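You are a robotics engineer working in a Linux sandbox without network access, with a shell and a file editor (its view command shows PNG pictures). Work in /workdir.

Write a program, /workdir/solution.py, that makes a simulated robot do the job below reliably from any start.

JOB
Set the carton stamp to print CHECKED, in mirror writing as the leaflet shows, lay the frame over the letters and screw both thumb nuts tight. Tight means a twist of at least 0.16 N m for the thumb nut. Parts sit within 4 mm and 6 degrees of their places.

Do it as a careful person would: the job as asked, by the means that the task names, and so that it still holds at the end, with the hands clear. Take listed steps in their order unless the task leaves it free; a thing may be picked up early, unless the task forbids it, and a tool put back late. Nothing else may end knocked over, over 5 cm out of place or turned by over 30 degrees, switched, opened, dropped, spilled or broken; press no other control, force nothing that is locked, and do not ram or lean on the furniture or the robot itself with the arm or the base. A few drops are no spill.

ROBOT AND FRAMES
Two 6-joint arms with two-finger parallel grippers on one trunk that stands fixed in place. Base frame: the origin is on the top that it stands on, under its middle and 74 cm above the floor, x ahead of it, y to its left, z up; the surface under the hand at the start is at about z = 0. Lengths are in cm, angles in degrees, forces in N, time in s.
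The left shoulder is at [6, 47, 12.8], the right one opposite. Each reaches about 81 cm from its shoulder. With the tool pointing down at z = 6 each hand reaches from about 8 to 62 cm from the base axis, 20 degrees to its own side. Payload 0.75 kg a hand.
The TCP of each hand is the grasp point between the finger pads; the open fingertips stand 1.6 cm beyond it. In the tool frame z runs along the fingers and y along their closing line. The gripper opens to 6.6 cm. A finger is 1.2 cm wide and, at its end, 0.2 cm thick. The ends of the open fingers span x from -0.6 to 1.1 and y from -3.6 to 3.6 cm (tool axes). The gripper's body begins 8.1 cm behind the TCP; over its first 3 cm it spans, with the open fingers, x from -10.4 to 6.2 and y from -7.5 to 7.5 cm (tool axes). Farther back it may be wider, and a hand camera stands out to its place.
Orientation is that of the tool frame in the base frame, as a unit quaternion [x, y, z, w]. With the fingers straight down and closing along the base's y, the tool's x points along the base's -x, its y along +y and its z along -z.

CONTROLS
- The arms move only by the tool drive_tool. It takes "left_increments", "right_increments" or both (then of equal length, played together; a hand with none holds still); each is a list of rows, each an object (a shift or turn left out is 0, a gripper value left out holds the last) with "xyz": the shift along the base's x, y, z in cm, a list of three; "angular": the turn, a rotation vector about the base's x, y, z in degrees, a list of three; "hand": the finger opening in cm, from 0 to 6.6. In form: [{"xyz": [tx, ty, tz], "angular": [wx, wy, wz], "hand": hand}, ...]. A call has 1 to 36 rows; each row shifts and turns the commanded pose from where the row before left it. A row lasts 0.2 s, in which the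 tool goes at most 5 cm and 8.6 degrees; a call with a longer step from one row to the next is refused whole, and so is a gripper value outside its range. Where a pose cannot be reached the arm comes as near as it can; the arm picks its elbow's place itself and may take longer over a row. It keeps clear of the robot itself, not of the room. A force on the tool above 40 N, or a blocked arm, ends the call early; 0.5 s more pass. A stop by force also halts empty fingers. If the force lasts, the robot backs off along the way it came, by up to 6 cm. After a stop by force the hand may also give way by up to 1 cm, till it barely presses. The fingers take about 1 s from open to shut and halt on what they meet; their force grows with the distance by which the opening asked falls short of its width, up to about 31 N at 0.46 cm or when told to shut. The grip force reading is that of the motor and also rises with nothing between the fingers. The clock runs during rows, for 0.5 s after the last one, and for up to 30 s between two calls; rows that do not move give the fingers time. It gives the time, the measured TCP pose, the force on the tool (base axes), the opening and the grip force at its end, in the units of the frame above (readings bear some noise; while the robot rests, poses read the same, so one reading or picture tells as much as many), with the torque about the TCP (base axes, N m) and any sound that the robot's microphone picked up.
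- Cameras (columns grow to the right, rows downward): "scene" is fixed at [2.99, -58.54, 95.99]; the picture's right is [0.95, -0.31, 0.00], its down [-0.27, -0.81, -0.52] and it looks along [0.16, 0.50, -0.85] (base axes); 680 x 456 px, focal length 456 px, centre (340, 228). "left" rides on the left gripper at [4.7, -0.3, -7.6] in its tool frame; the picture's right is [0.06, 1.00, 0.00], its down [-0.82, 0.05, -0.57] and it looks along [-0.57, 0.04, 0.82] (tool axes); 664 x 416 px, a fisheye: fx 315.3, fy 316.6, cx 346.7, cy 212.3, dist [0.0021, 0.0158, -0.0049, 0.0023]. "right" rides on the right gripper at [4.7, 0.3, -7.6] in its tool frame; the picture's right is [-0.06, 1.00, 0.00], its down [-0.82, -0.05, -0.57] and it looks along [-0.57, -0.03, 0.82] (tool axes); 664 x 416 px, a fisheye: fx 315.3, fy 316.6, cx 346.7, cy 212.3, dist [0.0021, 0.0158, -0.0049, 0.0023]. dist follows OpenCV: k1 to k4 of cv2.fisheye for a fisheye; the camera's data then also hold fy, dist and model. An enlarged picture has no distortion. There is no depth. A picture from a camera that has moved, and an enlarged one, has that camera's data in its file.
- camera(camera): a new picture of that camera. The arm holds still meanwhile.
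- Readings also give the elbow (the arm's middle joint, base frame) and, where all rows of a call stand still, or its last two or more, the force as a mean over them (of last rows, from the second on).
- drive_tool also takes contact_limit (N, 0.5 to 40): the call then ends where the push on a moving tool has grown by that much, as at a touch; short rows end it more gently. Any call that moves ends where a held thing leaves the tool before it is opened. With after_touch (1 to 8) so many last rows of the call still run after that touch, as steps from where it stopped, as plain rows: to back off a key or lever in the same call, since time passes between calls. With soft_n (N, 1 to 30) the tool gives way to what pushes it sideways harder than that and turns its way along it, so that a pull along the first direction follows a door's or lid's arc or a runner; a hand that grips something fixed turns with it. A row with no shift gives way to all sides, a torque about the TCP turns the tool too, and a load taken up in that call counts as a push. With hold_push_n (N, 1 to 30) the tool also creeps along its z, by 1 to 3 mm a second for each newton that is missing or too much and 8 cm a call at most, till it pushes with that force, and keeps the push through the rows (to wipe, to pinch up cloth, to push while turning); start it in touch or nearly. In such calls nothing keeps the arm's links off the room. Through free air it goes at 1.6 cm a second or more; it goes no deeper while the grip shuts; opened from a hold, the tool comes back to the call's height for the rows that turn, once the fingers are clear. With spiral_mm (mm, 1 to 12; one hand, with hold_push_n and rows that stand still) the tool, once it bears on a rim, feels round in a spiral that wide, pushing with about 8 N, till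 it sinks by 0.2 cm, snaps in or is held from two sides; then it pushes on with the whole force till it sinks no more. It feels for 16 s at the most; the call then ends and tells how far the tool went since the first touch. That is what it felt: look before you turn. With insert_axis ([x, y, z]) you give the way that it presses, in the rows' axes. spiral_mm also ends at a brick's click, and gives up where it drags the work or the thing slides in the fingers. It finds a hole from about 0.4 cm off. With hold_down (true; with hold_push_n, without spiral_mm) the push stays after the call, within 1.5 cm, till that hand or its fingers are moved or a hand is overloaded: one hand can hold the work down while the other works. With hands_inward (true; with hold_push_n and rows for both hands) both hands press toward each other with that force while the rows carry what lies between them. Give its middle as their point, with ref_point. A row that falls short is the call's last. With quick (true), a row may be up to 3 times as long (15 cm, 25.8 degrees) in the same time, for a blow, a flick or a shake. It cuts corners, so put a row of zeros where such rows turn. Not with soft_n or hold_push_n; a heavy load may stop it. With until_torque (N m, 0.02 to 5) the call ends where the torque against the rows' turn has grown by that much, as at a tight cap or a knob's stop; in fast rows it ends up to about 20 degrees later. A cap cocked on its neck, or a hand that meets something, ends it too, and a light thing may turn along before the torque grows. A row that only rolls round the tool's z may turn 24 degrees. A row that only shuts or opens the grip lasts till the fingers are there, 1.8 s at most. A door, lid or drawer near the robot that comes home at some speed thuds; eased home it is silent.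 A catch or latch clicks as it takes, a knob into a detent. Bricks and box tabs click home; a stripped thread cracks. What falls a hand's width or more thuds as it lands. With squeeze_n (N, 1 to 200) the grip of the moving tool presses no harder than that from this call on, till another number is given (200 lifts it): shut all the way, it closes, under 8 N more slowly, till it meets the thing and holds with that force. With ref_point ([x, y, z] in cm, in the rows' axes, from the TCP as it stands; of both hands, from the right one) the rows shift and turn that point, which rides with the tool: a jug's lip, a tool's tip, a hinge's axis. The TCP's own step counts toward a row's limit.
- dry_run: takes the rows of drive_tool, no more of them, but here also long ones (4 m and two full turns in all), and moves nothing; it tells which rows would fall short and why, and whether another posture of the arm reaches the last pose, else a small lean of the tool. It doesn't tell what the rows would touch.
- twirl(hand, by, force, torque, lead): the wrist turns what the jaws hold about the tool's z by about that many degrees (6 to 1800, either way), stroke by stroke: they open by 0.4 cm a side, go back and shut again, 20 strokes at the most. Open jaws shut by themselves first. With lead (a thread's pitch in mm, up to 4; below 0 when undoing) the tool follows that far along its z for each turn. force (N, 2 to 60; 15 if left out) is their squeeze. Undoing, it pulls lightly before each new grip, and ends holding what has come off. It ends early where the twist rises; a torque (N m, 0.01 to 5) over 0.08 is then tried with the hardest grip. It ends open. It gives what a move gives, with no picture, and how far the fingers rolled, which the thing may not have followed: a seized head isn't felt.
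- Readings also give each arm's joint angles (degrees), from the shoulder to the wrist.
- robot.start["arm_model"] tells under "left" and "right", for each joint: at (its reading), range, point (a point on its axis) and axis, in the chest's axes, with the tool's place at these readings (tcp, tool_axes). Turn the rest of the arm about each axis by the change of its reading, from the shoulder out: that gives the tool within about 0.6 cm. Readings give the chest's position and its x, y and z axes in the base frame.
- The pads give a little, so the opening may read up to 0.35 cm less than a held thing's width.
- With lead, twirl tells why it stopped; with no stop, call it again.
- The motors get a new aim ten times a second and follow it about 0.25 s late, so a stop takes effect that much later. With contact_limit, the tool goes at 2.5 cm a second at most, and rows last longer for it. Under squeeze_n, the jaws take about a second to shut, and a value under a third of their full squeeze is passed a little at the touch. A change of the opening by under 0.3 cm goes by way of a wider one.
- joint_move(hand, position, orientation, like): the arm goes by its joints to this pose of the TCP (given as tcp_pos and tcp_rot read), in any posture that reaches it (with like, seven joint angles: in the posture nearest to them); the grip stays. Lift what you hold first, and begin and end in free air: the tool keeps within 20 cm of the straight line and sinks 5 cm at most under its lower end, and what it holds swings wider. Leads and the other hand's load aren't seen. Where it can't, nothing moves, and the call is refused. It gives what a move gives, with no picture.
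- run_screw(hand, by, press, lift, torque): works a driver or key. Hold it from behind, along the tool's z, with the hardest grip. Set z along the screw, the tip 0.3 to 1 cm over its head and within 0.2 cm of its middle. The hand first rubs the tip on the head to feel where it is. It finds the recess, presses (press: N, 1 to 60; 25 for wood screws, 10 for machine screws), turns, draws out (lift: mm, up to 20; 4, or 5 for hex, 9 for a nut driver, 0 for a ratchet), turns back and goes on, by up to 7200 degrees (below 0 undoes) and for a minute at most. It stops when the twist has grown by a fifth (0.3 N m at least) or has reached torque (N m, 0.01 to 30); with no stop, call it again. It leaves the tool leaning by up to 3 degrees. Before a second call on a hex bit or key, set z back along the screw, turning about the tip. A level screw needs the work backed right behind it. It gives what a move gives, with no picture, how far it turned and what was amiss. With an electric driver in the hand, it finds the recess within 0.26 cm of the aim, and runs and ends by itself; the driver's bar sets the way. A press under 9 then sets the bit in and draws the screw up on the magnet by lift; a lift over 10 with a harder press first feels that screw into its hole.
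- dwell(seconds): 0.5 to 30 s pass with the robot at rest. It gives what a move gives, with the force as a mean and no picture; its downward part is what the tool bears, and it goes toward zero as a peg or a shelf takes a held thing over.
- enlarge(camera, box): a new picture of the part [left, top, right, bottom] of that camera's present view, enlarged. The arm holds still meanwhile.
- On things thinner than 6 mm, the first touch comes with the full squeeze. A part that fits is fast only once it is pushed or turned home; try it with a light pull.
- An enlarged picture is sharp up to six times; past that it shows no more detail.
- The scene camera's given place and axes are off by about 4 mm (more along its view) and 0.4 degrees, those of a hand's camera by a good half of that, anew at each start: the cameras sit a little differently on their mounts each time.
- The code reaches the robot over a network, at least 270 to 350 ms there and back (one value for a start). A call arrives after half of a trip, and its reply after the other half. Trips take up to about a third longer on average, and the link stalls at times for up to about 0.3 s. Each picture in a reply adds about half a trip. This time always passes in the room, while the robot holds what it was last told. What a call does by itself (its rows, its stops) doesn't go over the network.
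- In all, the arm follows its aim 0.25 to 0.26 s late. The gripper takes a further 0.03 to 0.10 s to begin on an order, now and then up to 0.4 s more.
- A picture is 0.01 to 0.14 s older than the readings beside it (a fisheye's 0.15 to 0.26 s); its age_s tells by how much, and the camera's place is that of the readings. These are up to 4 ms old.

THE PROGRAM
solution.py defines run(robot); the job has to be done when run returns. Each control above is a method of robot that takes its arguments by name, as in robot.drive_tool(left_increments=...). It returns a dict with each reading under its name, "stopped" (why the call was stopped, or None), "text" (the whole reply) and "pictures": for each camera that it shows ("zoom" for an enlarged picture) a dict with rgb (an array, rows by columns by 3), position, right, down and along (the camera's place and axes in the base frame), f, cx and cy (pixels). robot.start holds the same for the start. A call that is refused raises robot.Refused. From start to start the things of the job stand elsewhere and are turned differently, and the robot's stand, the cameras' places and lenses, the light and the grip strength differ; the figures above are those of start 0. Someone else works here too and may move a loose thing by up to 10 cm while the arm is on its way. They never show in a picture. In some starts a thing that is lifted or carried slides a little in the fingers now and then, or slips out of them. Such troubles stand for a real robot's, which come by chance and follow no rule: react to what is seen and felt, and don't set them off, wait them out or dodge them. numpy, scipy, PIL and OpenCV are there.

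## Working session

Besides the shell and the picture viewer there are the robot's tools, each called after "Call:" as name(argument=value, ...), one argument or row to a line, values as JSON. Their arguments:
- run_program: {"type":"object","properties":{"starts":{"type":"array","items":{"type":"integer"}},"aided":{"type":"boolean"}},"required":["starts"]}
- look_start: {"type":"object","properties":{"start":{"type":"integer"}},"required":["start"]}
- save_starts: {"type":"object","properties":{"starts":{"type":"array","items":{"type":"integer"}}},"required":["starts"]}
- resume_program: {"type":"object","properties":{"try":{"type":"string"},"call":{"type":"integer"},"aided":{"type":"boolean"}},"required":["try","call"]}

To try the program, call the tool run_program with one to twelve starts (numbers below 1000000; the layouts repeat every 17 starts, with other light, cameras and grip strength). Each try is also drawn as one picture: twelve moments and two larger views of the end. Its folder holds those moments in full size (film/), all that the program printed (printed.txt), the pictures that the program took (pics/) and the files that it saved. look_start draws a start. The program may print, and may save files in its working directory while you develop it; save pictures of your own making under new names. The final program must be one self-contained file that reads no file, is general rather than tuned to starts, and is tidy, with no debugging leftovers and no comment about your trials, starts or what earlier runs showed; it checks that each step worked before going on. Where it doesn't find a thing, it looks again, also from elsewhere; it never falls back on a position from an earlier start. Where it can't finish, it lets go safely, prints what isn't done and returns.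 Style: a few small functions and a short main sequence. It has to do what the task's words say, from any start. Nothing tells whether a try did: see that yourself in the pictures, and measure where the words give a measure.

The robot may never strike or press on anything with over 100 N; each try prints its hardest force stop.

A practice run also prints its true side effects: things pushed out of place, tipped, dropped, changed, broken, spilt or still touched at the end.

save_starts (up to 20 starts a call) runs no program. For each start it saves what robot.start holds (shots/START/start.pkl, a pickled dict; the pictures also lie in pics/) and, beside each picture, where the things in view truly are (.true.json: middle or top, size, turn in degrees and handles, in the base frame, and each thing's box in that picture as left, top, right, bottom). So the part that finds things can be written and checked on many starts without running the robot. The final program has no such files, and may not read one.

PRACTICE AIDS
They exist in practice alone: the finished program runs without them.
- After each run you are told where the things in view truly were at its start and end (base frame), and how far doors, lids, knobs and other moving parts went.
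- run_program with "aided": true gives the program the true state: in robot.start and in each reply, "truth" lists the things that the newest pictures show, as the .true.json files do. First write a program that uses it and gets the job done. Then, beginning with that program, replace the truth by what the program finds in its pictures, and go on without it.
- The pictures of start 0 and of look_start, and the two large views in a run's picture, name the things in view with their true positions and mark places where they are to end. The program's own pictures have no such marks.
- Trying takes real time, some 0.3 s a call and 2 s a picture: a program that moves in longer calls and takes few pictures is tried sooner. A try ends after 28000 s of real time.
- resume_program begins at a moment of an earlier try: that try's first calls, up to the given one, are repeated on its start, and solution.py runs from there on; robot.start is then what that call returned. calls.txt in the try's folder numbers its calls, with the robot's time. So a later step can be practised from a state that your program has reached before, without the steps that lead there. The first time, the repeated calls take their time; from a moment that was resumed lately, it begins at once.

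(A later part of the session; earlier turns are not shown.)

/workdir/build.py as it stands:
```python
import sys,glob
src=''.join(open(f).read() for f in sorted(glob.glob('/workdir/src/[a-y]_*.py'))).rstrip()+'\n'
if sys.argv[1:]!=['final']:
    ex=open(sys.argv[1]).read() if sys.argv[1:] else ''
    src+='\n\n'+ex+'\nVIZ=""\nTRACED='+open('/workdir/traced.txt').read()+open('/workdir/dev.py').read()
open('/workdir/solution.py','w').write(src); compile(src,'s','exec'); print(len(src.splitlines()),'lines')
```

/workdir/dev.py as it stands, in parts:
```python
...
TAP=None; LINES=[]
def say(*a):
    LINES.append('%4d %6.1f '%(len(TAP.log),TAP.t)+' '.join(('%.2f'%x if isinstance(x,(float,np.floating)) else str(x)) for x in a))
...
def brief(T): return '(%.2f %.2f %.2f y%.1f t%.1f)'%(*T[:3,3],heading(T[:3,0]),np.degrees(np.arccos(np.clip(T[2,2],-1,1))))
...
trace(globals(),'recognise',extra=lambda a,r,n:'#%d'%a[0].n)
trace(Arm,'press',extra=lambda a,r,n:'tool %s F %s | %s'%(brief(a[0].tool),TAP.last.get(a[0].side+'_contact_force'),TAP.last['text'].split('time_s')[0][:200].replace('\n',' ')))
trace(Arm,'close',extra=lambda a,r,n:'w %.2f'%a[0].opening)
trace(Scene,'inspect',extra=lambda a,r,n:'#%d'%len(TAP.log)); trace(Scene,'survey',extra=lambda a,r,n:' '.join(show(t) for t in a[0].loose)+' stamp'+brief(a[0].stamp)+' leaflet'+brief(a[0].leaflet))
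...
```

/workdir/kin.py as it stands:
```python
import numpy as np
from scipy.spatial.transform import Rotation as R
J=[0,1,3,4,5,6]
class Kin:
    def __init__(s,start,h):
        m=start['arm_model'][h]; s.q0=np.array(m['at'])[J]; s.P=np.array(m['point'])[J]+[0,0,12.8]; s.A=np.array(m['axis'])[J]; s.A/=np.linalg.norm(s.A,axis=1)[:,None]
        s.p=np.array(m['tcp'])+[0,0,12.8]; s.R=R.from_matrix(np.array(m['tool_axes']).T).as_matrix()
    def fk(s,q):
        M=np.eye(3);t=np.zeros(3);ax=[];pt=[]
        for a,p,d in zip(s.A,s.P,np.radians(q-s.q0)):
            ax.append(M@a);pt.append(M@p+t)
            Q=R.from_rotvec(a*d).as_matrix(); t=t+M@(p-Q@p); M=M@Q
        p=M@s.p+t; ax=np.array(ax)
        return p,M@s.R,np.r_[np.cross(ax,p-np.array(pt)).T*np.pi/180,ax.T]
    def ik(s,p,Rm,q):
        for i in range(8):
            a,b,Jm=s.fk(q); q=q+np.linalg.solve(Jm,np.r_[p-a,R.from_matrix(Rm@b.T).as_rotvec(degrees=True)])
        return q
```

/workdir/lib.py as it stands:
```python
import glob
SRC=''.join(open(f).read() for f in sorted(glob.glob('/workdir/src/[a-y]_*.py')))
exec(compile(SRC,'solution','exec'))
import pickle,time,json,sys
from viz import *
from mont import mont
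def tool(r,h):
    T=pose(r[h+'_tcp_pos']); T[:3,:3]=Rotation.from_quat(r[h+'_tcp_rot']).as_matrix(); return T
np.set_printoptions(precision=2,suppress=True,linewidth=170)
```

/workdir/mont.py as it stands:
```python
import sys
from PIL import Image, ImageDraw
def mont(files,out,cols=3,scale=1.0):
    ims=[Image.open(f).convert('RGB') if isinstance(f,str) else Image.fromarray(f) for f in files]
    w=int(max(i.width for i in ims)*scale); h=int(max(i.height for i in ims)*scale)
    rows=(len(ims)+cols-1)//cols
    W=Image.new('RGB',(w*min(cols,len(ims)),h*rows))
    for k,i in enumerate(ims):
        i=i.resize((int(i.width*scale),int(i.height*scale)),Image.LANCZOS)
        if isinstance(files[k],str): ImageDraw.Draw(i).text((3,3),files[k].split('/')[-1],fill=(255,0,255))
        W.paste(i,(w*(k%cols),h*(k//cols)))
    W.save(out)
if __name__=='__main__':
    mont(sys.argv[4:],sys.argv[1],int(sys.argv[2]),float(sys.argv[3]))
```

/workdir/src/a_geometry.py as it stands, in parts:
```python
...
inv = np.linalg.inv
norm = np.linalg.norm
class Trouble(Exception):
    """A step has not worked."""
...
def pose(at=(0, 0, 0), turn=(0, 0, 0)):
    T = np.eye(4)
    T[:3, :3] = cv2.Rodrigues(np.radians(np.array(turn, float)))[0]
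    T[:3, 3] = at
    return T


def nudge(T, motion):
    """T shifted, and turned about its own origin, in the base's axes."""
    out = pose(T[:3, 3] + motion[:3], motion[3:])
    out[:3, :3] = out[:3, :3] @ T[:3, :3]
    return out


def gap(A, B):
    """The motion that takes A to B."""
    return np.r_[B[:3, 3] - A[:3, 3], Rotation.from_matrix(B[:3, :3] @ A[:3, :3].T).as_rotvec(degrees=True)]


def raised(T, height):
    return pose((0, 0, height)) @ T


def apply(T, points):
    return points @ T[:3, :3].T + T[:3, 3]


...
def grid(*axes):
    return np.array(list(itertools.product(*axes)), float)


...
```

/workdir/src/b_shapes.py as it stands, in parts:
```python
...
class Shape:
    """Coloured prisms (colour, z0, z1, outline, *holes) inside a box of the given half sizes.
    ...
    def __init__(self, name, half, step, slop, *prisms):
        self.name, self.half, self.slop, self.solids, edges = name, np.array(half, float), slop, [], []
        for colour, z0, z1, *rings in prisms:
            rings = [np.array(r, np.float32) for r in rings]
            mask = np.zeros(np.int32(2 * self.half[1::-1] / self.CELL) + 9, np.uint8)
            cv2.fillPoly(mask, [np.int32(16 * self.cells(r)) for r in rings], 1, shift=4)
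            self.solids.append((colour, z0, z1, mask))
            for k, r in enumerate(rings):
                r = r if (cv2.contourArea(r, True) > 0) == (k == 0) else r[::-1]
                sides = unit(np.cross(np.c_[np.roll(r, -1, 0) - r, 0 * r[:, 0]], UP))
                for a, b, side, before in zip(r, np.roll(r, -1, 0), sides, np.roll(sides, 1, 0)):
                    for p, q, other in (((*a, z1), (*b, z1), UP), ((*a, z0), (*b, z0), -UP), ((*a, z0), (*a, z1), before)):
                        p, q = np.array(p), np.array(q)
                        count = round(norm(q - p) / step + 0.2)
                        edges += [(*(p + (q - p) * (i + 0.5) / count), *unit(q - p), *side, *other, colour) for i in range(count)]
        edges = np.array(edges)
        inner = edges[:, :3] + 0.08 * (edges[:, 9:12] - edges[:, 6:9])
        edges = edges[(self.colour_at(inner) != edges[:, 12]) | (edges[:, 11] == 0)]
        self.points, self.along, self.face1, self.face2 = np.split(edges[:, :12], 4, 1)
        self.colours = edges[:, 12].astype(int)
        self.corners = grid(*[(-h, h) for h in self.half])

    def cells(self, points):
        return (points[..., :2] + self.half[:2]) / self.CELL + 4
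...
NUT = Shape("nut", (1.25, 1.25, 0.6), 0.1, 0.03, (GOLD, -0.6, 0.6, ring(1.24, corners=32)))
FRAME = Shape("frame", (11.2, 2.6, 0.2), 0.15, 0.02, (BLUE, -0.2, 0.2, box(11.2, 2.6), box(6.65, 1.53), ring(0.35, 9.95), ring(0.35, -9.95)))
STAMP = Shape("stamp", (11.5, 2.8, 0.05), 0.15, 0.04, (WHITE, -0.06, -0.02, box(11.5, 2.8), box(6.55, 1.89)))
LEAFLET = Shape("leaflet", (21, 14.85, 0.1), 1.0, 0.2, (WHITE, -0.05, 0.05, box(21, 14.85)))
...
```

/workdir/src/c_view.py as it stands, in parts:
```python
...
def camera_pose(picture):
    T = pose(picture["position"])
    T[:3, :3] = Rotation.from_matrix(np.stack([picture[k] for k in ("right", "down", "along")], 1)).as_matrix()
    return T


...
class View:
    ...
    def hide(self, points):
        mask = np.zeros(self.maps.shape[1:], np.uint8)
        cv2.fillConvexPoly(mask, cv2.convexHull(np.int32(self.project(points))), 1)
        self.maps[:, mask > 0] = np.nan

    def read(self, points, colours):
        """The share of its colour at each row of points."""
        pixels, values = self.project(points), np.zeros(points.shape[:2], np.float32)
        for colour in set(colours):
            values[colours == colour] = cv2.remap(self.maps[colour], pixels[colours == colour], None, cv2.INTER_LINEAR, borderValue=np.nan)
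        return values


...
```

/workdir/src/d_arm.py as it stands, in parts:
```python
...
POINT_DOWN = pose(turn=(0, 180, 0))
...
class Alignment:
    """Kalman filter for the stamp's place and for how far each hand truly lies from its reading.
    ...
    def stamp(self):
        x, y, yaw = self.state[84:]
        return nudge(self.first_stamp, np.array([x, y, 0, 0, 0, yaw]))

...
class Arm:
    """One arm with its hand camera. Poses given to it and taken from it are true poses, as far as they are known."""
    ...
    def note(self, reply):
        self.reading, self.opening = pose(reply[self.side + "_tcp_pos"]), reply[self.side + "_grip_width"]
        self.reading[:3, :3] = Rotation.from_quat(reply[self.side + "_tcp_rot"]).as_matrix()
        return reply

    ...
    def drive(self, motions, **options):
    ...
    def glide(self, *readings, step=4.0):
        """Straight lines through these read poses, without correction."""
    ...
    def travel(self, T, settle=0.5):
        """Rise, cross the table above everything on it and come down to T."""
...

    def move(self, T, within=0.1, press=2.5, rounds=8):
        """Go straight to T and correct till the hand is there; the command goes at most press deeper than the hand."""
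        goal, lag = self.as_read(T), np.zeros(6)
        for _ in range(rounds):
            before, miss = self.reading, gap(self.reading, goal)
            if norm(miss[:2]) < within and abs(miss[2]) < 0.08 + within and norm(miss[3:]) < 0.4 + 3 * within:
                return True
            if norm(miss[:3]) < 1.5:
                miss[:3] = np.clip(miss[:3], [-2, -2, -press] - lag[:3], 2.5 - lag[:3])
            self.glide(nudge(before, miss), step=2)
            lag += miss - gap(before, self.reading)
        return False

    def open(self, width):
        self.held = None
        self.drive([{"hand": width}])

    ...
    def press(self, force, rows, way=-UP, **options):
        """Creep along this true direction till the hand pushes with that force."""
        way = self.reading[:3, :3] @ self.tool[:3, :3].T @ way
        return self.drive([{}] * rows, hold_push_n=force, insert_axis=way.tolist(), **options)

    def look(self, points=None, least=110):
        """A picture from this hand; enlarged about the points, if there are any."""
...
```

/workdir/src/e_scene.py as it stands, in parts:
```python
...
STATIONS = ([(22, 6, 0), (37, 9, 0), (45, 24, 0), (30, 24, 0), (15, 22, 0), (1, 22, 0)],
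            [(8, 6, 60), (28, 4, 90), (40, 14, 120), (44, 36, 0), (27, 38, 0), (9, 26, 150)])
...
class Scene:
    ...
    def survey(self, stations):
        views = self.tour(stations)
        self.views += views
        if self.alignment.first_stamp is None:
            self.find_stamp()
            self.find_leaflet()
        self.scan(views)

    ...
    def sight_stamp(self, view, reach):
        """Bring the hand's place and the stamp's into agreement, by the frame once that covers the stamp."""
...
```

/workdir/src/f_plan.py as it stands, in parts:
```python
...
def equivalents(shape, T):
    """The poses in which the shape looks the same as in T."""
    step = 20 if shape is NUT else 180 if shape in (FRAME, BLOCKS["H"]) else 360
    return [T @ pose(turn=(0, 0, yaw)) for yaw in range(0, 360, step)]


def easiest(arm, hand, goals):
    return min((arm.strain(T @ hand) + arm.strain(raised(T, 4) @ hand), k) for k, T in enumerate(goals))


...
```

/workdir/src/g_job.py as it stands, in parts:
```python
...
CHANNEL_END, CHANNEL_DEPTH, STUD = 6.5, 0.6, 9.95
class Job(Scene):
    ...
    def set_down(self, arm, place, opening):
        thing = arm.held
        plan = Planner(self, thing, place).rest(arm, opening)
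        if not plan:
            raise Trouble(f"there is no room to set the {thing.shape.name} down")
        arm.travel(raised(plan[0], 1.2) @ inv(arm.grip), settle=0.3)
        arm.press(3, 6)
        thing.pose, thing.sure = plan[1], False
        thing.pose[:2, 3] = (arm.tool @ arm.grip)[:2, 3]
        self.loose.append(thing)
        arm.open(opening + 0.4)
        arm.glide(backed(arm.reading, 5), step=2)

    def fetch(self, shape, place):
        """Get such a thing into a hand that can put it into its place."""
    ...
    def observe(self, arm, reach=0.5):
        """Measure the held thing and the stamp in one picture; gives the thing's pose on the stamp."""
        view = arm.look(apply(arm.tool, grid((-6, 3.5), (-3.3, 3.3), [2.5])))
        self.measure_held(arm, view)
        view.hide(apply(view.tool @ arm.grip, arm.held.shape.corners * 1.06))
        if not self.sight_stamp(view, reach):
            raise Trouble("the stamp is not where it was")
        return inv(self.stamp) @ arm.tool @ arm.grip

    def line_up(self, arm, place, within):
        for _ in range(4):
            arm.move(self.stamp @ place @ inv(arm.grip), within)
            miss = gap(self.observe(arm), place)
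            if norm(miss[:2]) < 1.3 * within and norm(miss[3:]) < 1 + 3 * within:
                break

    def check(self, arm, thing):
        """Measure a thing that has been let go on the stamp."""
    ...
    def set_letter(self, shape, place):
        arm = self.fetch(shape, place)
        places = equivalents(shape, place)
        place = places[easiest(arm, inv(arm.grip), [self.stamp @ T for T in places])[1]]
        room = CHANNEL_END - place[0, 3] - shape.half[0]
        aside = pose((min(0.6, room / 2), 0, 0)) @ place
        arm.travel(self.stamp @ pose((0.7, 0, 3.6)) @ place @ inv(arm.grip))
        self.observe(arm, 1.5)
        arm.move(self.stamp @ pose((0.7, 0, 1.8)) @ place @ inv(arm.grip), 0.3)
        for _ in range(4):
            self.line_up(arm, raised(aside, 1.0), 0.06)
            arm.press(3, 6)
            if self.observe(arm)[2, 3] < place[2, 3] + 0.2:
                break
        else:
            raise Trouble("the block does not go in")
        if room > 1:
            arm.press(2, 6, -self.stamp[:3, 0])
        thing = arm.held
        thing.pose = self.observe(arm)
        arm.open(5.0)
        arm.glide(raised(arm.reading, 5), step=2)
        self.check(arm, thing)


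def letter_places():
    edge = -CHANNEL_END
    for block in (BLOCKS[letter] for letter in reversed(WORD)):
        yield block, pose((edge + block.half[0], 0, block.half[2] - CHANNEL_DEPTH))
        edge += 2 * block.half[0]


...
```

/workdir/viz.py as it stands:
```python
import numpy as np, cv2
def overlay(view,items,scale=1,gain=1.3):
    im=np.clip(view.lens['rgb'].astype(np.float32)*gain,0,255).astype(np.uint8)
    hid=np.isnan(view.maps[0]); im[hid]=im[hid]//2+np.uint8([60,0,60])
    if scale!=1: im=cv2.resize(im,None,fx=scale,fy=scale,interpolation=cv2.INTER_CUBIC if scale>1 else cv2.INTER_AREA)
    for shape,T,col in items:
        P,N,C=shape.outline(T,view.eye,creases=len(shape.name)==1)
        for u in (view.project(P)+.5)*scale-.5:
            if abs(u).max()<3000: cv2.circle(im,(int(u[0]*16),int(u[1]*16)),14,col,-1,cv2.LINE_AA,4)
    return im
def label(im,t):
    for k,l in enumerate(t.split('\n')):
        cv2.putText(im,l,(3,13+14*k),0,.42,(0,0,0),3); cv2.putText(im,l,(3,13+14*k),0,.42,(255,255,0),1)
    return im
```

```bash
cd /workdir && cat > a2.py <<'E'
from lib import *
from kin import Kin
start,log,FITS=pickle.load(open(sys.argv[1]+'/log.pkl','rb'))
h=sys.argv[2]; K=Kin(start,h); prev=start
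for i,(n,kw,r) in enumerate(log):
    ok=int(sys.argv[3])<=i+1<=int(sys.argv[4])
    if n in('camera','enlarge') and ok and kw['camera']==h:
        p=list(r['pictures'].values())[0]; mount=inv(tool(start,h))@camera_pose(start['pictures'][h])
        c=camera_pose(p)[:3,3]; print(i+1,'pic eye - from reading',c-(tool(prev,h)@mount)[:3,3])
    if n!='drive_tool' or h+'_increments' not in kw: continue
    inc=sum(np.r_[row.get('xyz',[0,0,0]),row.get('angular',[0,0,0])] for row in kw[h+'_increments'])
    q=np.array(r[h+'_joint angles'])[[0,1,3,4,5,6]]; q0=np.array(prev[h+'_joint angles'])[[0,1,3,4,5,6]]
    p,Rm,J=K.fk(q)
    if ok: print(i+1,'%.1f'%(r['time_s']-prev['time_s']),'P' if 'hold_push_n' in kw else ' ','inc',inc[:3],'got',gap(tool(prev,h),tool(r,h))[:3],'cmd dq',np.linalg.solve(J,inc),'dq',q-q0,'F',r[h+'_contact_force'],'p-fk',tool(r,h)[:3,3]-p)
    prev=r
E
python3 a2.py runs/009_start10 left 43 97; python3 - <<'E'
import pickle
s,l,F=pickle.load(open('/workdir/runs/009_start10/log.pkl','rb'))
print(l[80][2]['text']); print(l[79][2]['text'])
E
```

```text
43 1.2   inc [-0.02  0.06 -3.4 ] got [ 0.04 -0.13 -3.29] cmd dq [-0.05  0.02  6.37  0.13 -5.21  0.05] dq [ 0.  -0.2  6.6  0.1 -5.5  0.1] F [0.1, -1.0, 1.1] p-fk [-0.    0.   -0.02]
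44 pic eye - from reading [ 0.   -0.04 -0.07]
45 2.2   inc [-0.07  0.37 -2.15] got [-0.1   0.42 -3.39] cmd dq [-0.01 -0.86  5.65 -0.25 -4.63 -1.56] dq [-0.1 -0.2  6.7  0.1 -5.  -1.4] F [1.8, -4.4, 1.5] p-fk [ 0.02  0.01 -0.02]
46 1.0   inc [ 0.04 -0.08  1.17] got [0.11 0.01 0.44] cmd dq [ 0.13 -1.06 -0.19 -0.36 -0.   -0.18] dq [-0.1 -0.3 -0.3 -0.2  0.2 -0.2] F [0.5, 0.1, -2.3] p-fk [-0.04 -0.02 -0.04]
47 1.1   inc [-0.07 -0.09  0.6 ] got [ 0.11 -0.14  1.11] cmd dq [ 0.16 -0.84  0.46 -0.16 -0.59 -0.01] dq [ 0.  -1.1  0.1 -0.1 -0.5 -0.3] F [2.5, -5.2, -0.7] p-fk [-0.02 -0.04  0.01]
48 1.0   inc [-0.18  0.05 -0.38] got [-0.16  0.06 -0.26] cmd dq [ 0.15  0.3   0.11 -0.01  0.26  0.3 ] dq [ 0.2 -0.1  0.6 -0.1 -0.4  0.2] F [2.4, -3.9, -0.4] p-fk [-0.01  0.03 -0.03]
49 1.1   inc [-0.03  0.09 -0.92] got [-0.06  0.16 -0.72] cmd dq [-0.05  0.21  1.34  0.1  -1.11  0.07] dq [ 0.  -0.1  1.5  0.  -0.9  0. ] F [2.4, -4.9, 0.3] p-fk [ 0.02  0.   -0.03]
50 1.0   inc [ 0.03 -0.07 -0.2 ] got [-0.04 -0.05 -0.01] cmd dq [-0.06  0.16  0.11  0.17 -0.35  0.14] dq [ 0.   0.   0.1  0.1 -0.2  0.4] F [0.6, -1.3, 0.2] p-fk [ 0.   -0.    0.01]
51 1.1   inc [ 0.07 -0.02 -0.19] got [ 0.   -0.01  0.02] cmd dq [-0.07  0.26 -0.1   0.03 -0.05 -0.34] dq [0. 0. 0. 0. 0. 0.] F [0.0, -1.3, -0.4] p-fk [ 0.   -0.01  0.03]
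52 1.0   inc [ 0.07 -0.01 -0.21] got [ 0.04 -0.08  0.  ] cmd dq [-0.05  0.37 -0.29 -0.05  0.17 -0.31] dq [ 0.   0.   0.   0.  -0.2 -0.5] F [1.2, -2.5, 1.6] p-fk [ 0.01 -0.03  0.02]
53 1.1   inc [ 0.03  0.07 -0.21] got [ 0.    0.04 -0.02] cmd dq [-0.04  0.23 -0.04 -0.05  0.18  0.1 ] dq [0. 0. 0. 0. 0. 0.] F [0.2, -0.4, -0.5] p-fk [ 0.01  0.01 -0.  ]
54 1.0   inc [ 0.03  0.03 -0.19] got [-0.04  0.03 -0.12] cmd dq [-0.05  0.19  0.    0.03  0.03  0.08] dq [ 0.   0.   0.3  0.  -0.1  0. ] F [0.7, -1.6, 0.3] p-fk [ 0.   -0.03  0.05]
55 1.1   inc [ 0.07  0.   -0.07] got [-0.04  0.17  0.11] cmd dq [-0.08  0.31 -0.44  0.03  0.35  0.06] dq [ 0.   0.1 -0.5 -0.1  0.9  0.2] F [-2.1, 5.1, -0.9] p-fk [-0.01  0.01  0.02]
56 1.0   inc [ 0.11 -0.17 -0.18] got [ 0.19 -0.14 -0.05] cmd dq [-0.02  0.22 -0.01 -0.04 -0.58 -0.04] dq [-0.1  0.1 -0.1  0.  -0.5 -0.2] F [-1.5, 2.7, -0.5] p-fk [ 0.    0.01 -0.02]
57 pic eye - from reading [ 0.05 -0.02 -0.  ]
58 2.1   inc [-0.19 -0.   -0.17] got [ 0.09 -0.11  0.03] cmd dq [ 0.16 -0.15  0.58  0.05 -0.36  0.2 ] dq [ 0.   0.1  0.   0.  -0.4  0. ] F [0.0, -0.7, 1.5] p-fk [0.03 0.02 0.09]
59 1.0   inc [-0.21  0.08 -0.2 ] got [-0.08 -0.01 -0.13] cmd dq [ 0.15 -0.11  0.55  0.01 -0.08  0.17] dq [ 0.   0.   0.2  0.2 -0.1  0. ] F [-0.6, -0.7, -0.3] p-fk [0.03 0.01 0.07]
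60 1.1   inc [-0.13  0.09 -0.07] got [-0.24  0.22 -0.57] cmd dq [ 0.12 -0.11  0.31 -0.12  0.09 -0.01] dq [ 0.2 -0.1  1.  -0.2 -0.2  0.3] F [1.7, -1.6, 0.8] p-fk [ 0.03  0.02 -0.03]
61 1.0   inc [ 0.11 -0.13  0.5 ] got [-0.06  0.01  0.32] cmd dq [-0.05 -0.05 -0.81  0.01  0.39 -0.11] dq [ 0.   0.1 -0.7 -0.1  0.9  0. ] F [-1.3, 3.9, -0.9] p-fk [-0.03 -0.03  0.03]
62 1.1   inc [ 0.17 -0.14  0.18] got [ 0.13 -0.31  0.04] cmd dq [-0.13 -0.07 -0.15  0.1  -0.4  -0.2 ] dq [ 0.   0.   0.   0.  -1.1  0. ] F [1.5, -2.9, -0.1] p-fk [-0.07 -0.    0.01]
63 1.0   inc [0.04 0.17 0.14] got [-0.16  0.3  -0.08] cmd dq [-0.13 -0.06 -0.19  0.06  0.61 -0.11] dq [0.  0.  0.1 0.1 1.  0. ] F [-0.6, 3.2, -0.8] p-fk [-0.03 -0.03  0.04]
64 1.3   inc [ 0.2  -0.13  0.22] got [ 0.25 -0.1   0.1 ] cmd dq [-0.15 -0.17 -0.04  0.06 -0.52 -0.05] dq [-0.2  0.  -0.1  0.1 -0.5 -0.3] F [-0.2, -0.9, 0.3] p-fk [-0.02 -0.01  0.06]
65 pic eye - from reading [ 0.03 -0.05  0.01]
66 1.9   inc [-0.13  0.05  0.12] got [ 0.04 -0.05  0.03] cmd dq [ 0.17 -0.26  0.23 -0.2   0.07  0.24] dq [ 0.  -0.1  0.   0.  -0.2  0. ] F [1.8, -4.3, 1.2] p-fk [-0.01  0.   -0.02]
67 1.1   inc [-0.12  0.02  0.08] got [-0.01  0.03  0.  ] cmd dq [ 0.19 -0.14  0.09 -0.27  0.11  0.18] dq [0.  0.  0.  0.  0.1 0. ] F [1.7, -1.9, -0.4] p-fk [-0.01  0.   -0.02]
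68 1.0   inc [-0.11 -0.01  0.08] got [-0.27 -0.11 -0.04] cmd dq [ 0.21 -0.16  0.12 -0.31 -0.02  0.21] dq [ 0.5  0.   0.1 -0.6  0.   0.5] F [2.1, -5.1, 0.5] p-fk [ 0.   -0.02  0.  ]
69 1.1   inc [0.16 0.1  0.12] got [-0.01  0.04  0.01] cmd dq [-0.31 -0.19  0.12  0.35 -0.05 -0.22] dq [-0.1  0.   0.   0.2  0.1  0. ] F [1.2, -0.6, -1.0] p-fk [-0.02 -0.02  0.02]
70 1.0   inc [0.17 0.06 0.11] got [0.18 0.08 0.02] cmd dq [-0.21 -0.11 -0.01  0.09 -0.04 -0.26] dq [-0.2 -0.1  0.   0.1  0.  -0.2] F [2.4, -3.8, 0.7] p-fk [ 0.01 -0.01 -0.06]
71 pic eye - from reading [0.06 0.01 0.02]
72 2.0   inc [-0.08 -0.05  0.07] got [0.03 0.02 0.04] cmd dq [ 0.05  0.   -0.14  0.12  0.11 -0.  ] dq [ 0.   0.   0.   0.   0.  -0.1] F [0.9, -2.3, -1.1] p-fk [ 0.04  0.01 -0.02]
73 1.0   inc [-0.04 -0.05  0.06] got [ 0.01 -0.02  0.05] cmd dq [ 0.02  0.12 -0.32  0.11  0.24 -0.06] dq [0. 0. 0. 0. 0. 0.] F [-0.3, -0.4, -1.5] p-fk [ 0.05 -0.01  0.03]
74 1.1   inc [-0.05 -0.03  0.01] got [-0.15  0.08  0.04] cmd dq [ 0.06  0.09 -0.18 -0.01  0.16 -0.01] dq [ 0.  -0.1  0.   0.3  0.4  0.1] F [-0.6, 0.8, -2.0] p-fk [ 0.05 -0.01 -0.01]
75 1.0   inc [ 0.1  -0.11 -0.03] got [ 0.03 -0.04  0.03] cmd dq [ 0.05  0.09 -0.06 -0.26 -0.36 -0.08] dq [ 0.   0.  -0.1  0.  -0.2 -0.1] F [0.2, -0.9, -0.8] p-fk [ 0.04  0.04 -0.05]
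76 1.1   inc [ 0.07 -0.07 -0.06] got [0.11 0.   0.05] cmd dq [ 0.07  0.2  -0.22 -0.3  -0.06 -0.05] dq [ 0.   0.   0.  -0.4 -0.1 -0.2] F [-0.7, 1.6, -0.8] p-fk [ 0.01  0.02 -0.01]
77 1.0   inc [-0.04 -0.07 -0.11] got [-0.02 -0.07  0.04] cmd dq [ 0.04  0.18 -0.11  0.09 -0.04  0.12] dq [ 0.   0.  -0.1  0.  -0.1  0. ] F [-0.2, 0.8, -0.8] p-fk [-0.04  0.01 -0.03]
78 1.1   inc [-0.02 -0.   -0.15] got [-0.04 -0.13  0.11] cmd dq [-0.04  0.24 -0.16  0.16  0.17  0.2 ] dq [ 0.   0.  -0.1  0.3  0.   0. ] F [-1.1, 3.6, -1.0] p-fk [-0.   -0.04  0.02]
79 1.0   inc [ 0.02  0.13 -0.26] got [0.13 0.06 0.08] cmd dq [-0.02  0.07  0.35 -0.17 -0.05  0.17] dq [ 0.   0.  -0.2 -0.4  0.1  0.5] F [-1.8, 4.0, -0.4] p-fk [-0.01 -0.01 -0.01]
80 pic eye - from reading [ 0.   -0.03 -0.  ]
81 2.9 P inc [0 0 0] got [ 0.1  -0.25 -0.76] cmd dq [-0. -0.  0.  0. -0. -0.] dq [ 0.  -0.1  1.7  0.  -2.6  0. ] F [0.4, -2.3, 8.4] p-fk [-0.03 -0.   -0.03]
82 pic eye - from reading [ 0.04 -0.01 -0.01]
83 2.0   inc [-0.28  0.3   0.41] got [-0.35  0.6  -0.06] cmd dq [ 0.05  0.21 -1.29  0.2   2.49 -0.14] dq [ 0.   0.1 -0.2  0.3  2.2 -0.3] F [-2.2, 5.1, -1.1] p-fk [0.   0.02 0.02]
84 1.1   inc [ 0.13 -0.3   0.46] got [ 0.22 -0.3   0.46] cmd dq [ 0.11  0.16 -1.1  -0.27  0.18  0.15] dq [ 0.   0.3 -1.4 -0.1  0.5 -0.1] F [-2.2, 3.5, -1.5] p-fk [ 0.05  0.   -0.01]
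85 1.0   inc [-0.09  0.    0.  ] got [ 0.02 -0.06  0.01] cmd dq [ 0.09 -0.1   0.18 -0.02 -0.06  0.19] dq [ 0.   0.1 -0.2  0.   0.   0. ] F [-2.5, 4.7, -1.2] p-fk [ 0.04  0.01 -0.01]
86 1.1   inc [-0.11  0.06 -0.01] got [-0.03 -0.03 -0.03] cmd dq [ 0.07 -0.18  0.32  0.02 -0.02  0.17] dq [ 0.1  0.   0.1 -0.2 -0.2  0.7] F [1.0, -2.0, 0.7] p-fk [0.03 0.02 0.  ]
87 1.2   inc [-0.08  0.09  0.02] got [-0.15  0.05 -0.26] cmd dq [ 0.01 -0.22  0.34  0.09  0.01 -0.55] dq [ 0.1  0.   0.5  0.  -0.2 -0.2] F [1.0, -0.7, 0.6] p-fk [0.01 0.01 0.02]
88 1.1   inc [0.07 0.04 0.28] got [-0.1   0.1  -0.01] cmd dq [-0.12 -0.18 -0.21  0.12  0.26 -0.36] dq [ 0.   0.  -0.1  0.2  0.5 -0.8] F [-1.5, 3.0, -1.1] p-fk [ 0.03  0.02 -0.02]
89 1.0   inc [ 0.17 -0.06  0.29] got [ 0.07 -0.02  0.13] cmd dq [-0.09 -0.22 -0.1  -0.1  -0.24  0.5 ] dq [ 0.   0.  -0.3 -0.2  0.1  0.3] F [-1.6, 3.1, -1.5] p-fk [ 0.01  0.03 -0.05]
90 1.1   inc [ 0.1  -0.04  0.16] got [ 0.06 -0.1   0.05] cmd dq [-0.09 -0.29  0.25  0.07 -0.47  0.24] dq [ 0.   0.   0.   0.  -0.3  0.1] F [-1.2, 1.5, -0.7] p-fk [ 0.02  0.03 -0.02]
91 pic eye - from reading [-0.   -0.03  0.01]
92 2.9 P inc [0 0 0] got [ 0.04 -0.19 -0.87] cmd dq [-0. -0.  0.  0. -0. -0.] dq [-0.1 -0.1  2.1  0.2 -2.7  0.1] F [0.8, -2.5, 5.5] p-fk [-0.03 -0.03  0.07]
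93 pic eye - from reading [ 0.03 -0.01  0.02]
94 2.8 P inc [0 0 0] got [-0.06  0.38 -0.02] cmd dq [-0. -0.  0.  0. -0. -0.] dq [-0.1 -1.4  2.5  0.1 -1.5  0.1] F [2.7, -5.1, 4.4] p-fk [ 0.01 -0.02  0.03]
95 pic eye - from reading [ 0.03 -0.    0.02]
96 2.3   inc [0 0 0] got [0.22 0.18 0.  ] cmd dq [-0. -0.  0.  0. -0. -0.] dq [-0.3 -0.1  0.   0.   0.1 -0.2] F [1.3, -2.0, -0.1] p-fk [-0.03  0.01 -0.07]
97 1.4   inc [0. 0. 5.] got [-0.03  0.09  4.91] cmd dq [  0.     1.48 -12.23  -0.    10.74   0.02] dq [ 0.   0.3 -9.9 -0.1 10.1  0. ] F [-2.1, 3.1, -0.8] p-fk [-0.04 -0.01 -0.02]
time_s: 133.7
left_tcp_pos: [30.43, -4.91, 11.24]
left_tcp_rot: [-0.689, 0.719, -0.09, -0.029]
left_contact_force: [0.4, -2.3, 8.4]
left_mean force: [0.17, -0.67, 2.19]
left_moment: [0.13, -0.03, 0.03]
left_grip_width: 2.67
left_finger_force: 26.2
left_joint angles: [64.8, 39.4, 0.0, 53.1, -0.1, 76.6, 152.3]
left_elbow: [16.36, 25.44, 32.36]
right_tcp_pos: [24.02, -41.78, 26.35]
right_tcp_rot: [0.001, 1.0, 0.007, -0.008]
right_contact_force: [0.1, -0.6, 0.3]
right_mean force: [-0.01, -0.11, 0.03]
right_moment: [0.03, -0.01, 0.02]
right_grip_width: 6.61
right_finger_force: 0.1
right_joint angles: [15.1, -31.5, 0.0, 112.2, 1.0, 100.0, 15.4]
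right_elbow: [-4.21, -49.78, 41.33]
left joints allow a turn about the tool's z of: [320.0, -20.0]
chest position: [0.03, -0.0, 12.79]
chest axes: [[1.0, 0.0, 0.0001], [0.0, 1.0, 0.0], [-0.0001, 0.0, 1.0]]
2.61 times; it has an f, cx and cy of its own
```

```bash
cd /workdir && cat > x3.py <<'E'
def experiment(robot):
    al=Alignment(); rng=np.random.default_rng(0)
    arm=Arm(robot,'right',al)
    base=pose((27,-10,16),(0,0,90))@POINT_DOWN
    arm.travel(raised(base,4)); arm.move(base,0.3)
    Z=np.zeros(6)
    def v(*a): return np.r_[a,np.zeros(6-len(a))].astype(float)
    def plain(m): return [m]
    def updown(d,n): return lambda m:[v(0,0,d)+m,{}]+[v(0,0,-d/n)]*n
    def full(d,n,s): return lambda m:[v(s,s*.3,d,1.5*s,1.5*s,2.5*s)+m,{},-v(s,s*.3,0,1.5*s,1.5*s,2.5*s)]+[v(0,0,-d/n)]*n
    def diag(d,n,s): return lambda m:[v(s,s*.3,d,1.5*s,1.5*s,2.5*s)+m,{}]+[-v(s,s*.3,d,1.5*s,1.5*s,2.5*s)/n]*n
    def shake(a):
        def f(m):
            w=v(.6,.3,1,1,1,2); pts=[Z]+[m+w*a*k for k in (1,-.8,.6,-.45,.3,-.2,0)]
            return [b-c for c,b in zip(pts,pts[1:])]
        return f
    for name,f in (('plain',plain),('ud1.5/1',updown(1.5,1)),('ud2/4',updown(2,4)),('full2/3',full(2,3,.8)),('diag2/3',diag(2,3,.8)),('diag2/1',diag(2,1,.8)),('shake.8',shake(.8))):
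        errs=[]
        for trial in range(6):
            goal=nudge(base,rng.normal(size=6)*[.25,.25,.25,.5,.5,.7]); e=[]
            for k in range(4):
                arm.drive(f(gap(arm.reading,goal))); e.append(gap(arm.reading,goal))
            errs.append(e)
        r=np.sqrt((np.array(errs)**2).mean(0))
        print(name,' '.join('%.2f/%.2f/%.2f'%(norm(x[:2]),x[2],x[5]) for x in r))
E
python3 build.py x3.py
```

```text
1051 lines
```

Call:
run_program(
  starts=[10,6],
)

```text
start 10: the program ran to its end; ended at 299 s after 172 calls; force stops 0; side effects: none; picture: runs/010_start10/film.png
truly, at the start (base frame, cm): letter d block middle [15.1, 21.1, 1.3], turned 79.0 degrees; letter e block middle [38.5, -10.6, 1.3], turned -116.0 degrees; letter k block middle [30.9, 36.6, 1.3], turned 144.0 degrees; letter c block middle [47.4, 21.3, 1.3], turned 5.0 degrees; letter e block middle [20.8, 16.5, 1.3], turned -19.0 degrees; letter h block middle [40.0, 3.5, 1.3], turned 29.0 degrees; letter c block middle [17.9, -5.3, 1.3], turned 48.0 degrees; type frame middle [26.6, -39.8, 1.6], turned -94.0 degrees; thumb nut middle [15.0, -11.7, 0.6], turned 25.0 degrees; thumb nut middle [22.2, -20.6, 0.6], turned 88.0 degrees; frame rest middle [26.6, -39.8, 0.7], turned -94.0 degrees; type tray middle [33.0, 19.5, 0.5], turned -90.0 degrees; letter a block middle [36.3, 11.7, 1.7], turned -92.0 degrees; carton stamp middle [30.0, -10.0, 5.8], turned -90.0 degrees
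truly, at the end (base frame, cm): letter d block middle [15.1, 21.1, 1.3], turned 79.0 degrees; letter e block middle [38.5, -10.6, 1.3], turned -116.0 degrees; letter k block middle [30.9, 36.6, 1.3], turned 144.0 degrees; letter c block middle [47.4, 21.3, 1.3], turned 5.0 degrees; letter e block middle [20.8, 16.5, 1.3], turned -19.0 degrees; letter h block middle [40.0, 3.5, 1.3], turned 29.0 degrees; letter c block middle [17.9, -5.3, 1.3], turned 48.0 degrees; type frame middle [26.6, -39.8, 1.6], turned -94.0 degrees; thumb nut middle [15.0, -11.7, 0.6], turned 25.0 degrees; thumb nut middle [22.2, -20.6, 0.6], turned 88.0 degrees; carton stamp middle [30.0, -10.0, 5.8], turned -90.0 degrees; letter a block middle [36.3, 11.7, 1.7], turned -92.0 degrees; type tray middle [33.0, 19.5, 0.5], turned -90.0 degrees; frame rest middle [26.6, -39.8, 0.7], turned -94.0 degrees; stamp leaflet middle [61.2, -14.8, 13.3], turned -75.0 degrees
plain 0.22/0.38/0.23 0.09/0.22/0.14 0.10/0.11/0.20 0.13/0.06/0.21
ud1.5/1 0.15/0.27/0.16 0.11/0.20/0.28 0.13/0.12/0.15 0.11/0.27/0.20
ud2/4 0.17/0.40/0.21 0.08/0.10/0.14 0.10/0.14/0.20 0.12/0.22/0.18
full2/3 0.13/0.18/0.16 0.13/0.16/0.07 0.12/0.17/0.14 0.09/0.16/0.16
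diag2/3 0.15/0.37/0.27 0.17/0.16/0.20 0.19/0.17/0.21 0.18/0.29/0.22
diag2/1 0.13/0.37/0.14 0.17/0.14/0.17 0.22/0.11/0.31 0.15/0.31/0.19
shake.8 0.15/0.49/0.33 0.12/0.13/0.27 0.16/0.16/0.16 0.09/0.28/0.18
calls 172 pics 0 sim 299 real 261 cpu 1 troubles 0

start 6: the program ran to its end; ended at 293 s after 170 calls; force stops 0; side effects: none; picture: runs/010_start6/film.png
truly, at the start (base frame, cm): letter d block middle [17.5, 2.6, 1.3], turned -86.0 degrees; letter e block middle [44.9, -6.1, 1.3], turned -93.0 degrees; letter k block middle [30.6, 28.2, 1.7], turned -77.0 degrees; letter c block middle [49.0, 9.2, 1.3], turned -53.0 degrees; letter e block middle [39.1, -6.2, 1.3], turned -49.0 degrees; letter h block middle [22.2, 22.8, 1.3], turned 118.0 degrees; letter c block middle [41.3, -16.5, 1.3], turned -25.0 degrees; type frame middle [39.4, -46.7, 1.6], turned -127.0 degrees; thumb nut middle [20.7, -18.5, 0.6], turned 72.0 degrees; thumb nut middle [39.4, -23.4, 0.6], turned -89.0 degrees; carton stamp middle [30.0, -15.0, 5.8], turned -90.0 degrees; letter a block middle [35.3, 10.2, 1.7], turned -91.0 degrees; type tray middle [31.8, 18.0, 0.5], turned -89.0 degrees; stamp leaflet middle [61.3, -16.8, 13.3], turned -95.0 degrees; frame rest middle [39.4, -46.7, 0.7], turned -127.0 degrees
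truly, at the end (base frame, cm): letter d block middle [17.5, 2.6, 1.3], turned -86.0 degrees; letter e block middle [44.9, -6.1, 1.3], turned -93.0 degrees; letter k block middle [30.6, 28.2, 1.7], turned -77.0 degrees; letter c block middle [49.0, 9.2, 1.3], turned -53.0 degrees; letter e block middle [39.1, -6.2, 1.3], turned -49.0 degrees; letter h block middle [22.2, 22.8, 1.3], turned 118.0 degrees; letter c block middle [41.3, -16.5, 1.3], turned -25.0 degrees; type frame middle [39.4, -46.7, 1.6], turned -127.0 degrees; thumb nut middle [20.7, -18.5, 0.6], turned 72.0 degrees; thumb nut middle [39.4, -23.4, 0.6], turned -89.0 degrees; carton stamp middle [30.0, -15.0, 5.8], turned -90.0 degrees; letter a block middle [35.3, 10.2, 1.7], turned -91.0 degrees; type tray middle [31.8, 18.0, 0.5], turned -89.0 degrees; stamp leaflet middle [61.3, -16.8, 13.3], turned -95.0 degrees; frame rest middle [39.4, -46.7, 0.7], turned -127.0 degrees
plain 0.26/0.42/0.21 0.18/0.18/0.30 0.11/0.08/0.22 0.11/0.06/0.19
ud1.5/1 0.19/0.28/0.23 0.13/0.32/0.13 0.13/0.17/0.16 0.07/0.20/0.21
ud2/4 0.18/0.29/0.24 0.12/0.19/0.16 0.13/0.14/0.17 0.09/0.24/0.16
full2/3 0.12/0.31/0.23 0.11/0.17/0.31 0.11/0.21/0.30 0.16/0.23/0.14
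diag2/3 0.12/0.56/0.22 0.10/0.26/0.20 0.15/0.24/0.17 0.08/0.16/0.14
diag2/1 0.20/0.38/0.21 0.12/0.33/0.22 0.18/0.15/0.27 0.18/0.25/0.24
shake.8 0.13/0.36/0.21 0.14/0.08/0.12 0.14/0.14/0.17 0.12/0.27/0.23
calls 170 pics 0 sim 293 real 256 cpu 1 troubles 0
```

```bash
cd /workdir && python3 - <<'E'
p='src/g_job.py'; s=open(p).read()
s=s.replace('''        view.hide(apply(view.tool @ arm.grip, arm.held.shape.corners * 1.06))
''','''        for part in arm.held.shape.parts:
            view.hide(apply(view.tool @ arm.grip, part))
''')
s=s.replace('''        view = arm.look(apply(arm.tool, grid((-6, 3.5), (-3.3, 3.3), [2.5])))''','''        view = arm.look(apply(arm.tool, grid((-12 if arm.held.shape is FRAME else -6, 3.5), (-3.3, 3.3), [2.5])))''')
s=s.replace('''        if not self.sight_stamp(view, reach):
            raise Trouble("the stamp is not where it was")
''','''        self.sight_stamp(view, reach)
''')
s=s.replace('''def letter_places():''','''    def lay_frame(self, place):
        arm = self.fetch(FRAME, place)
        places = equivalents(FRAME, place)
        place = places[easiest(arm, inv(arm.grip), [self.stamp @ T for T in places])[1]]
        arm.travel(self.stamp @ pose((0, -5.5, 3.5)) @ place @ inv(arm.grip))
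        self.observe(arm, 1.5)
        arm.move(self.stamp @ raised(place, 3.2) @ inv(arm.grip), 0.2)
        for _ in range(4):
            self.line_up(arm, raised(place, 2.0), 0.08)
            arm.press(5, 3, spiral_mm=4)
            if self.observe(arm)[2, 3] < place[2, 3] + 0.7:
                break
        else:
            raise Trouble("the frame does not go on")
        thing = arm.held
        thing.pose = self.observe(arm)
        arm.open(6.6)
        arm.glide(raised(arm.reading, 7), step=2)
        self.check(arm, thing)

    def screw_nut(self, place):
        arm = self.fetch(NUT, place)
        places = equivalents(NUT, place)
        place = places[easiest(arm, inv(arm.grip), [self.stamp @ T for T in places])[1]]
        arm.travel(self.stamp @ raised(place, 3.5) @ inv(arm.grip))
        self.observe(arm, 1.5)
        self.line_up(arm, raised(place, 1.6), 0.08)
        arm.press(5, 3, spiral_mm=4)
        self.observe(arm)
        for k in range(5):
            r = arm.note(arm.robot.twirl(hand=arm.side, by=1500, lead=1, torque=0.25))
            say('twirl', brief(arm.tool), r['stopped'], r['text'].replace('\\n', ' ').split('right_tcp_pos')[0] if arm.side == 'left' else '', r['text'].split('right_tcp_pos')[1].replace('\\n', ' '))
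            arm.look(apply(arm.tool, grid((-4, 3.5), (-3.3, 3.3), [2.5])))
            if r['stopped']:
                break
        arm.open(5)
        arm.glide(raised(arm.reading, 7), step=2)


def letter_places():''').replace("        self.check(arm, thing)\n\n\n    def lay","        self.check(arm, thing)\n\n    def lay")
s=s.replace("arm.press(3, 6)\n            if self","arm.press(5, 3, spiral_mm=4)\n            if self").replace("raised(aside, 1.0), 0.06","raised(aside, 1.0), 0.1").replace("arm.press(2, 6, -self","arm.press(3, 14, -self").replace("        arm.press(3, 6)\n        thing.pose, thing.sure","        arm.press(3, 14)\n        thing.pose, thing.sure")
open(p,'w').write(s)
p='src/b_shapes.py'; s=open(p).read()
s=s.replace('''        self.corners = grid(*[(-h, h) for h in self.half])
''','''        self.corners = grid(*[(-h, h) for h in self.half])
        self.parts = [self.corners + 0.08 * np.sign(self.corners)]
''')
s=s.replace('''STAMP = Shape(''','''FRAME.parts = [side * grid(x, y, (-0.25, 0.25)) for x, y in (((-11.3, 11.3), (1.47, 2.68)), ((6.6, 11.3), (-2.68, 2.68))) for side in (1, -1)]
STAMP = Shape(''')
open(p,'w').write(s)
p='src/d_arm.py'; s=open(p).read()
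s=s.replace("press=2.5, rounds=8","press=2.5, rounds=6")
open(p,'w').write(s)
p='dev.py'; s=open(p).read()
s=s.replace("TAP.last['text'].split('time_s')[0][:200].replace('\\n',' ')","' '.join(l for l in TAP.last['text'].split('\\n') if not l.startswith(('left','right','time_s','chest')))")
open(p,'w').write(s)
E
echo '["pick","set_down","set_letter","check","lay_frame","screw_nut"]' > traced.txt
cat > x4.py <<'E'
def experiment(robot):
    job = Job(robot)
    job.survey(STATIONS[0])
    if job.stamp[1,3]<-12:
        for block, place in list(letter_places()):
            job.set_letter(block, place)
    job.lay_frame(pose((0,0,0.2)))
    for x in (STUD,-STUD): job.screw_nut(pose((x,0,1.0)))
E
python3 build.py x4.py
```

```text
1074 lines
```

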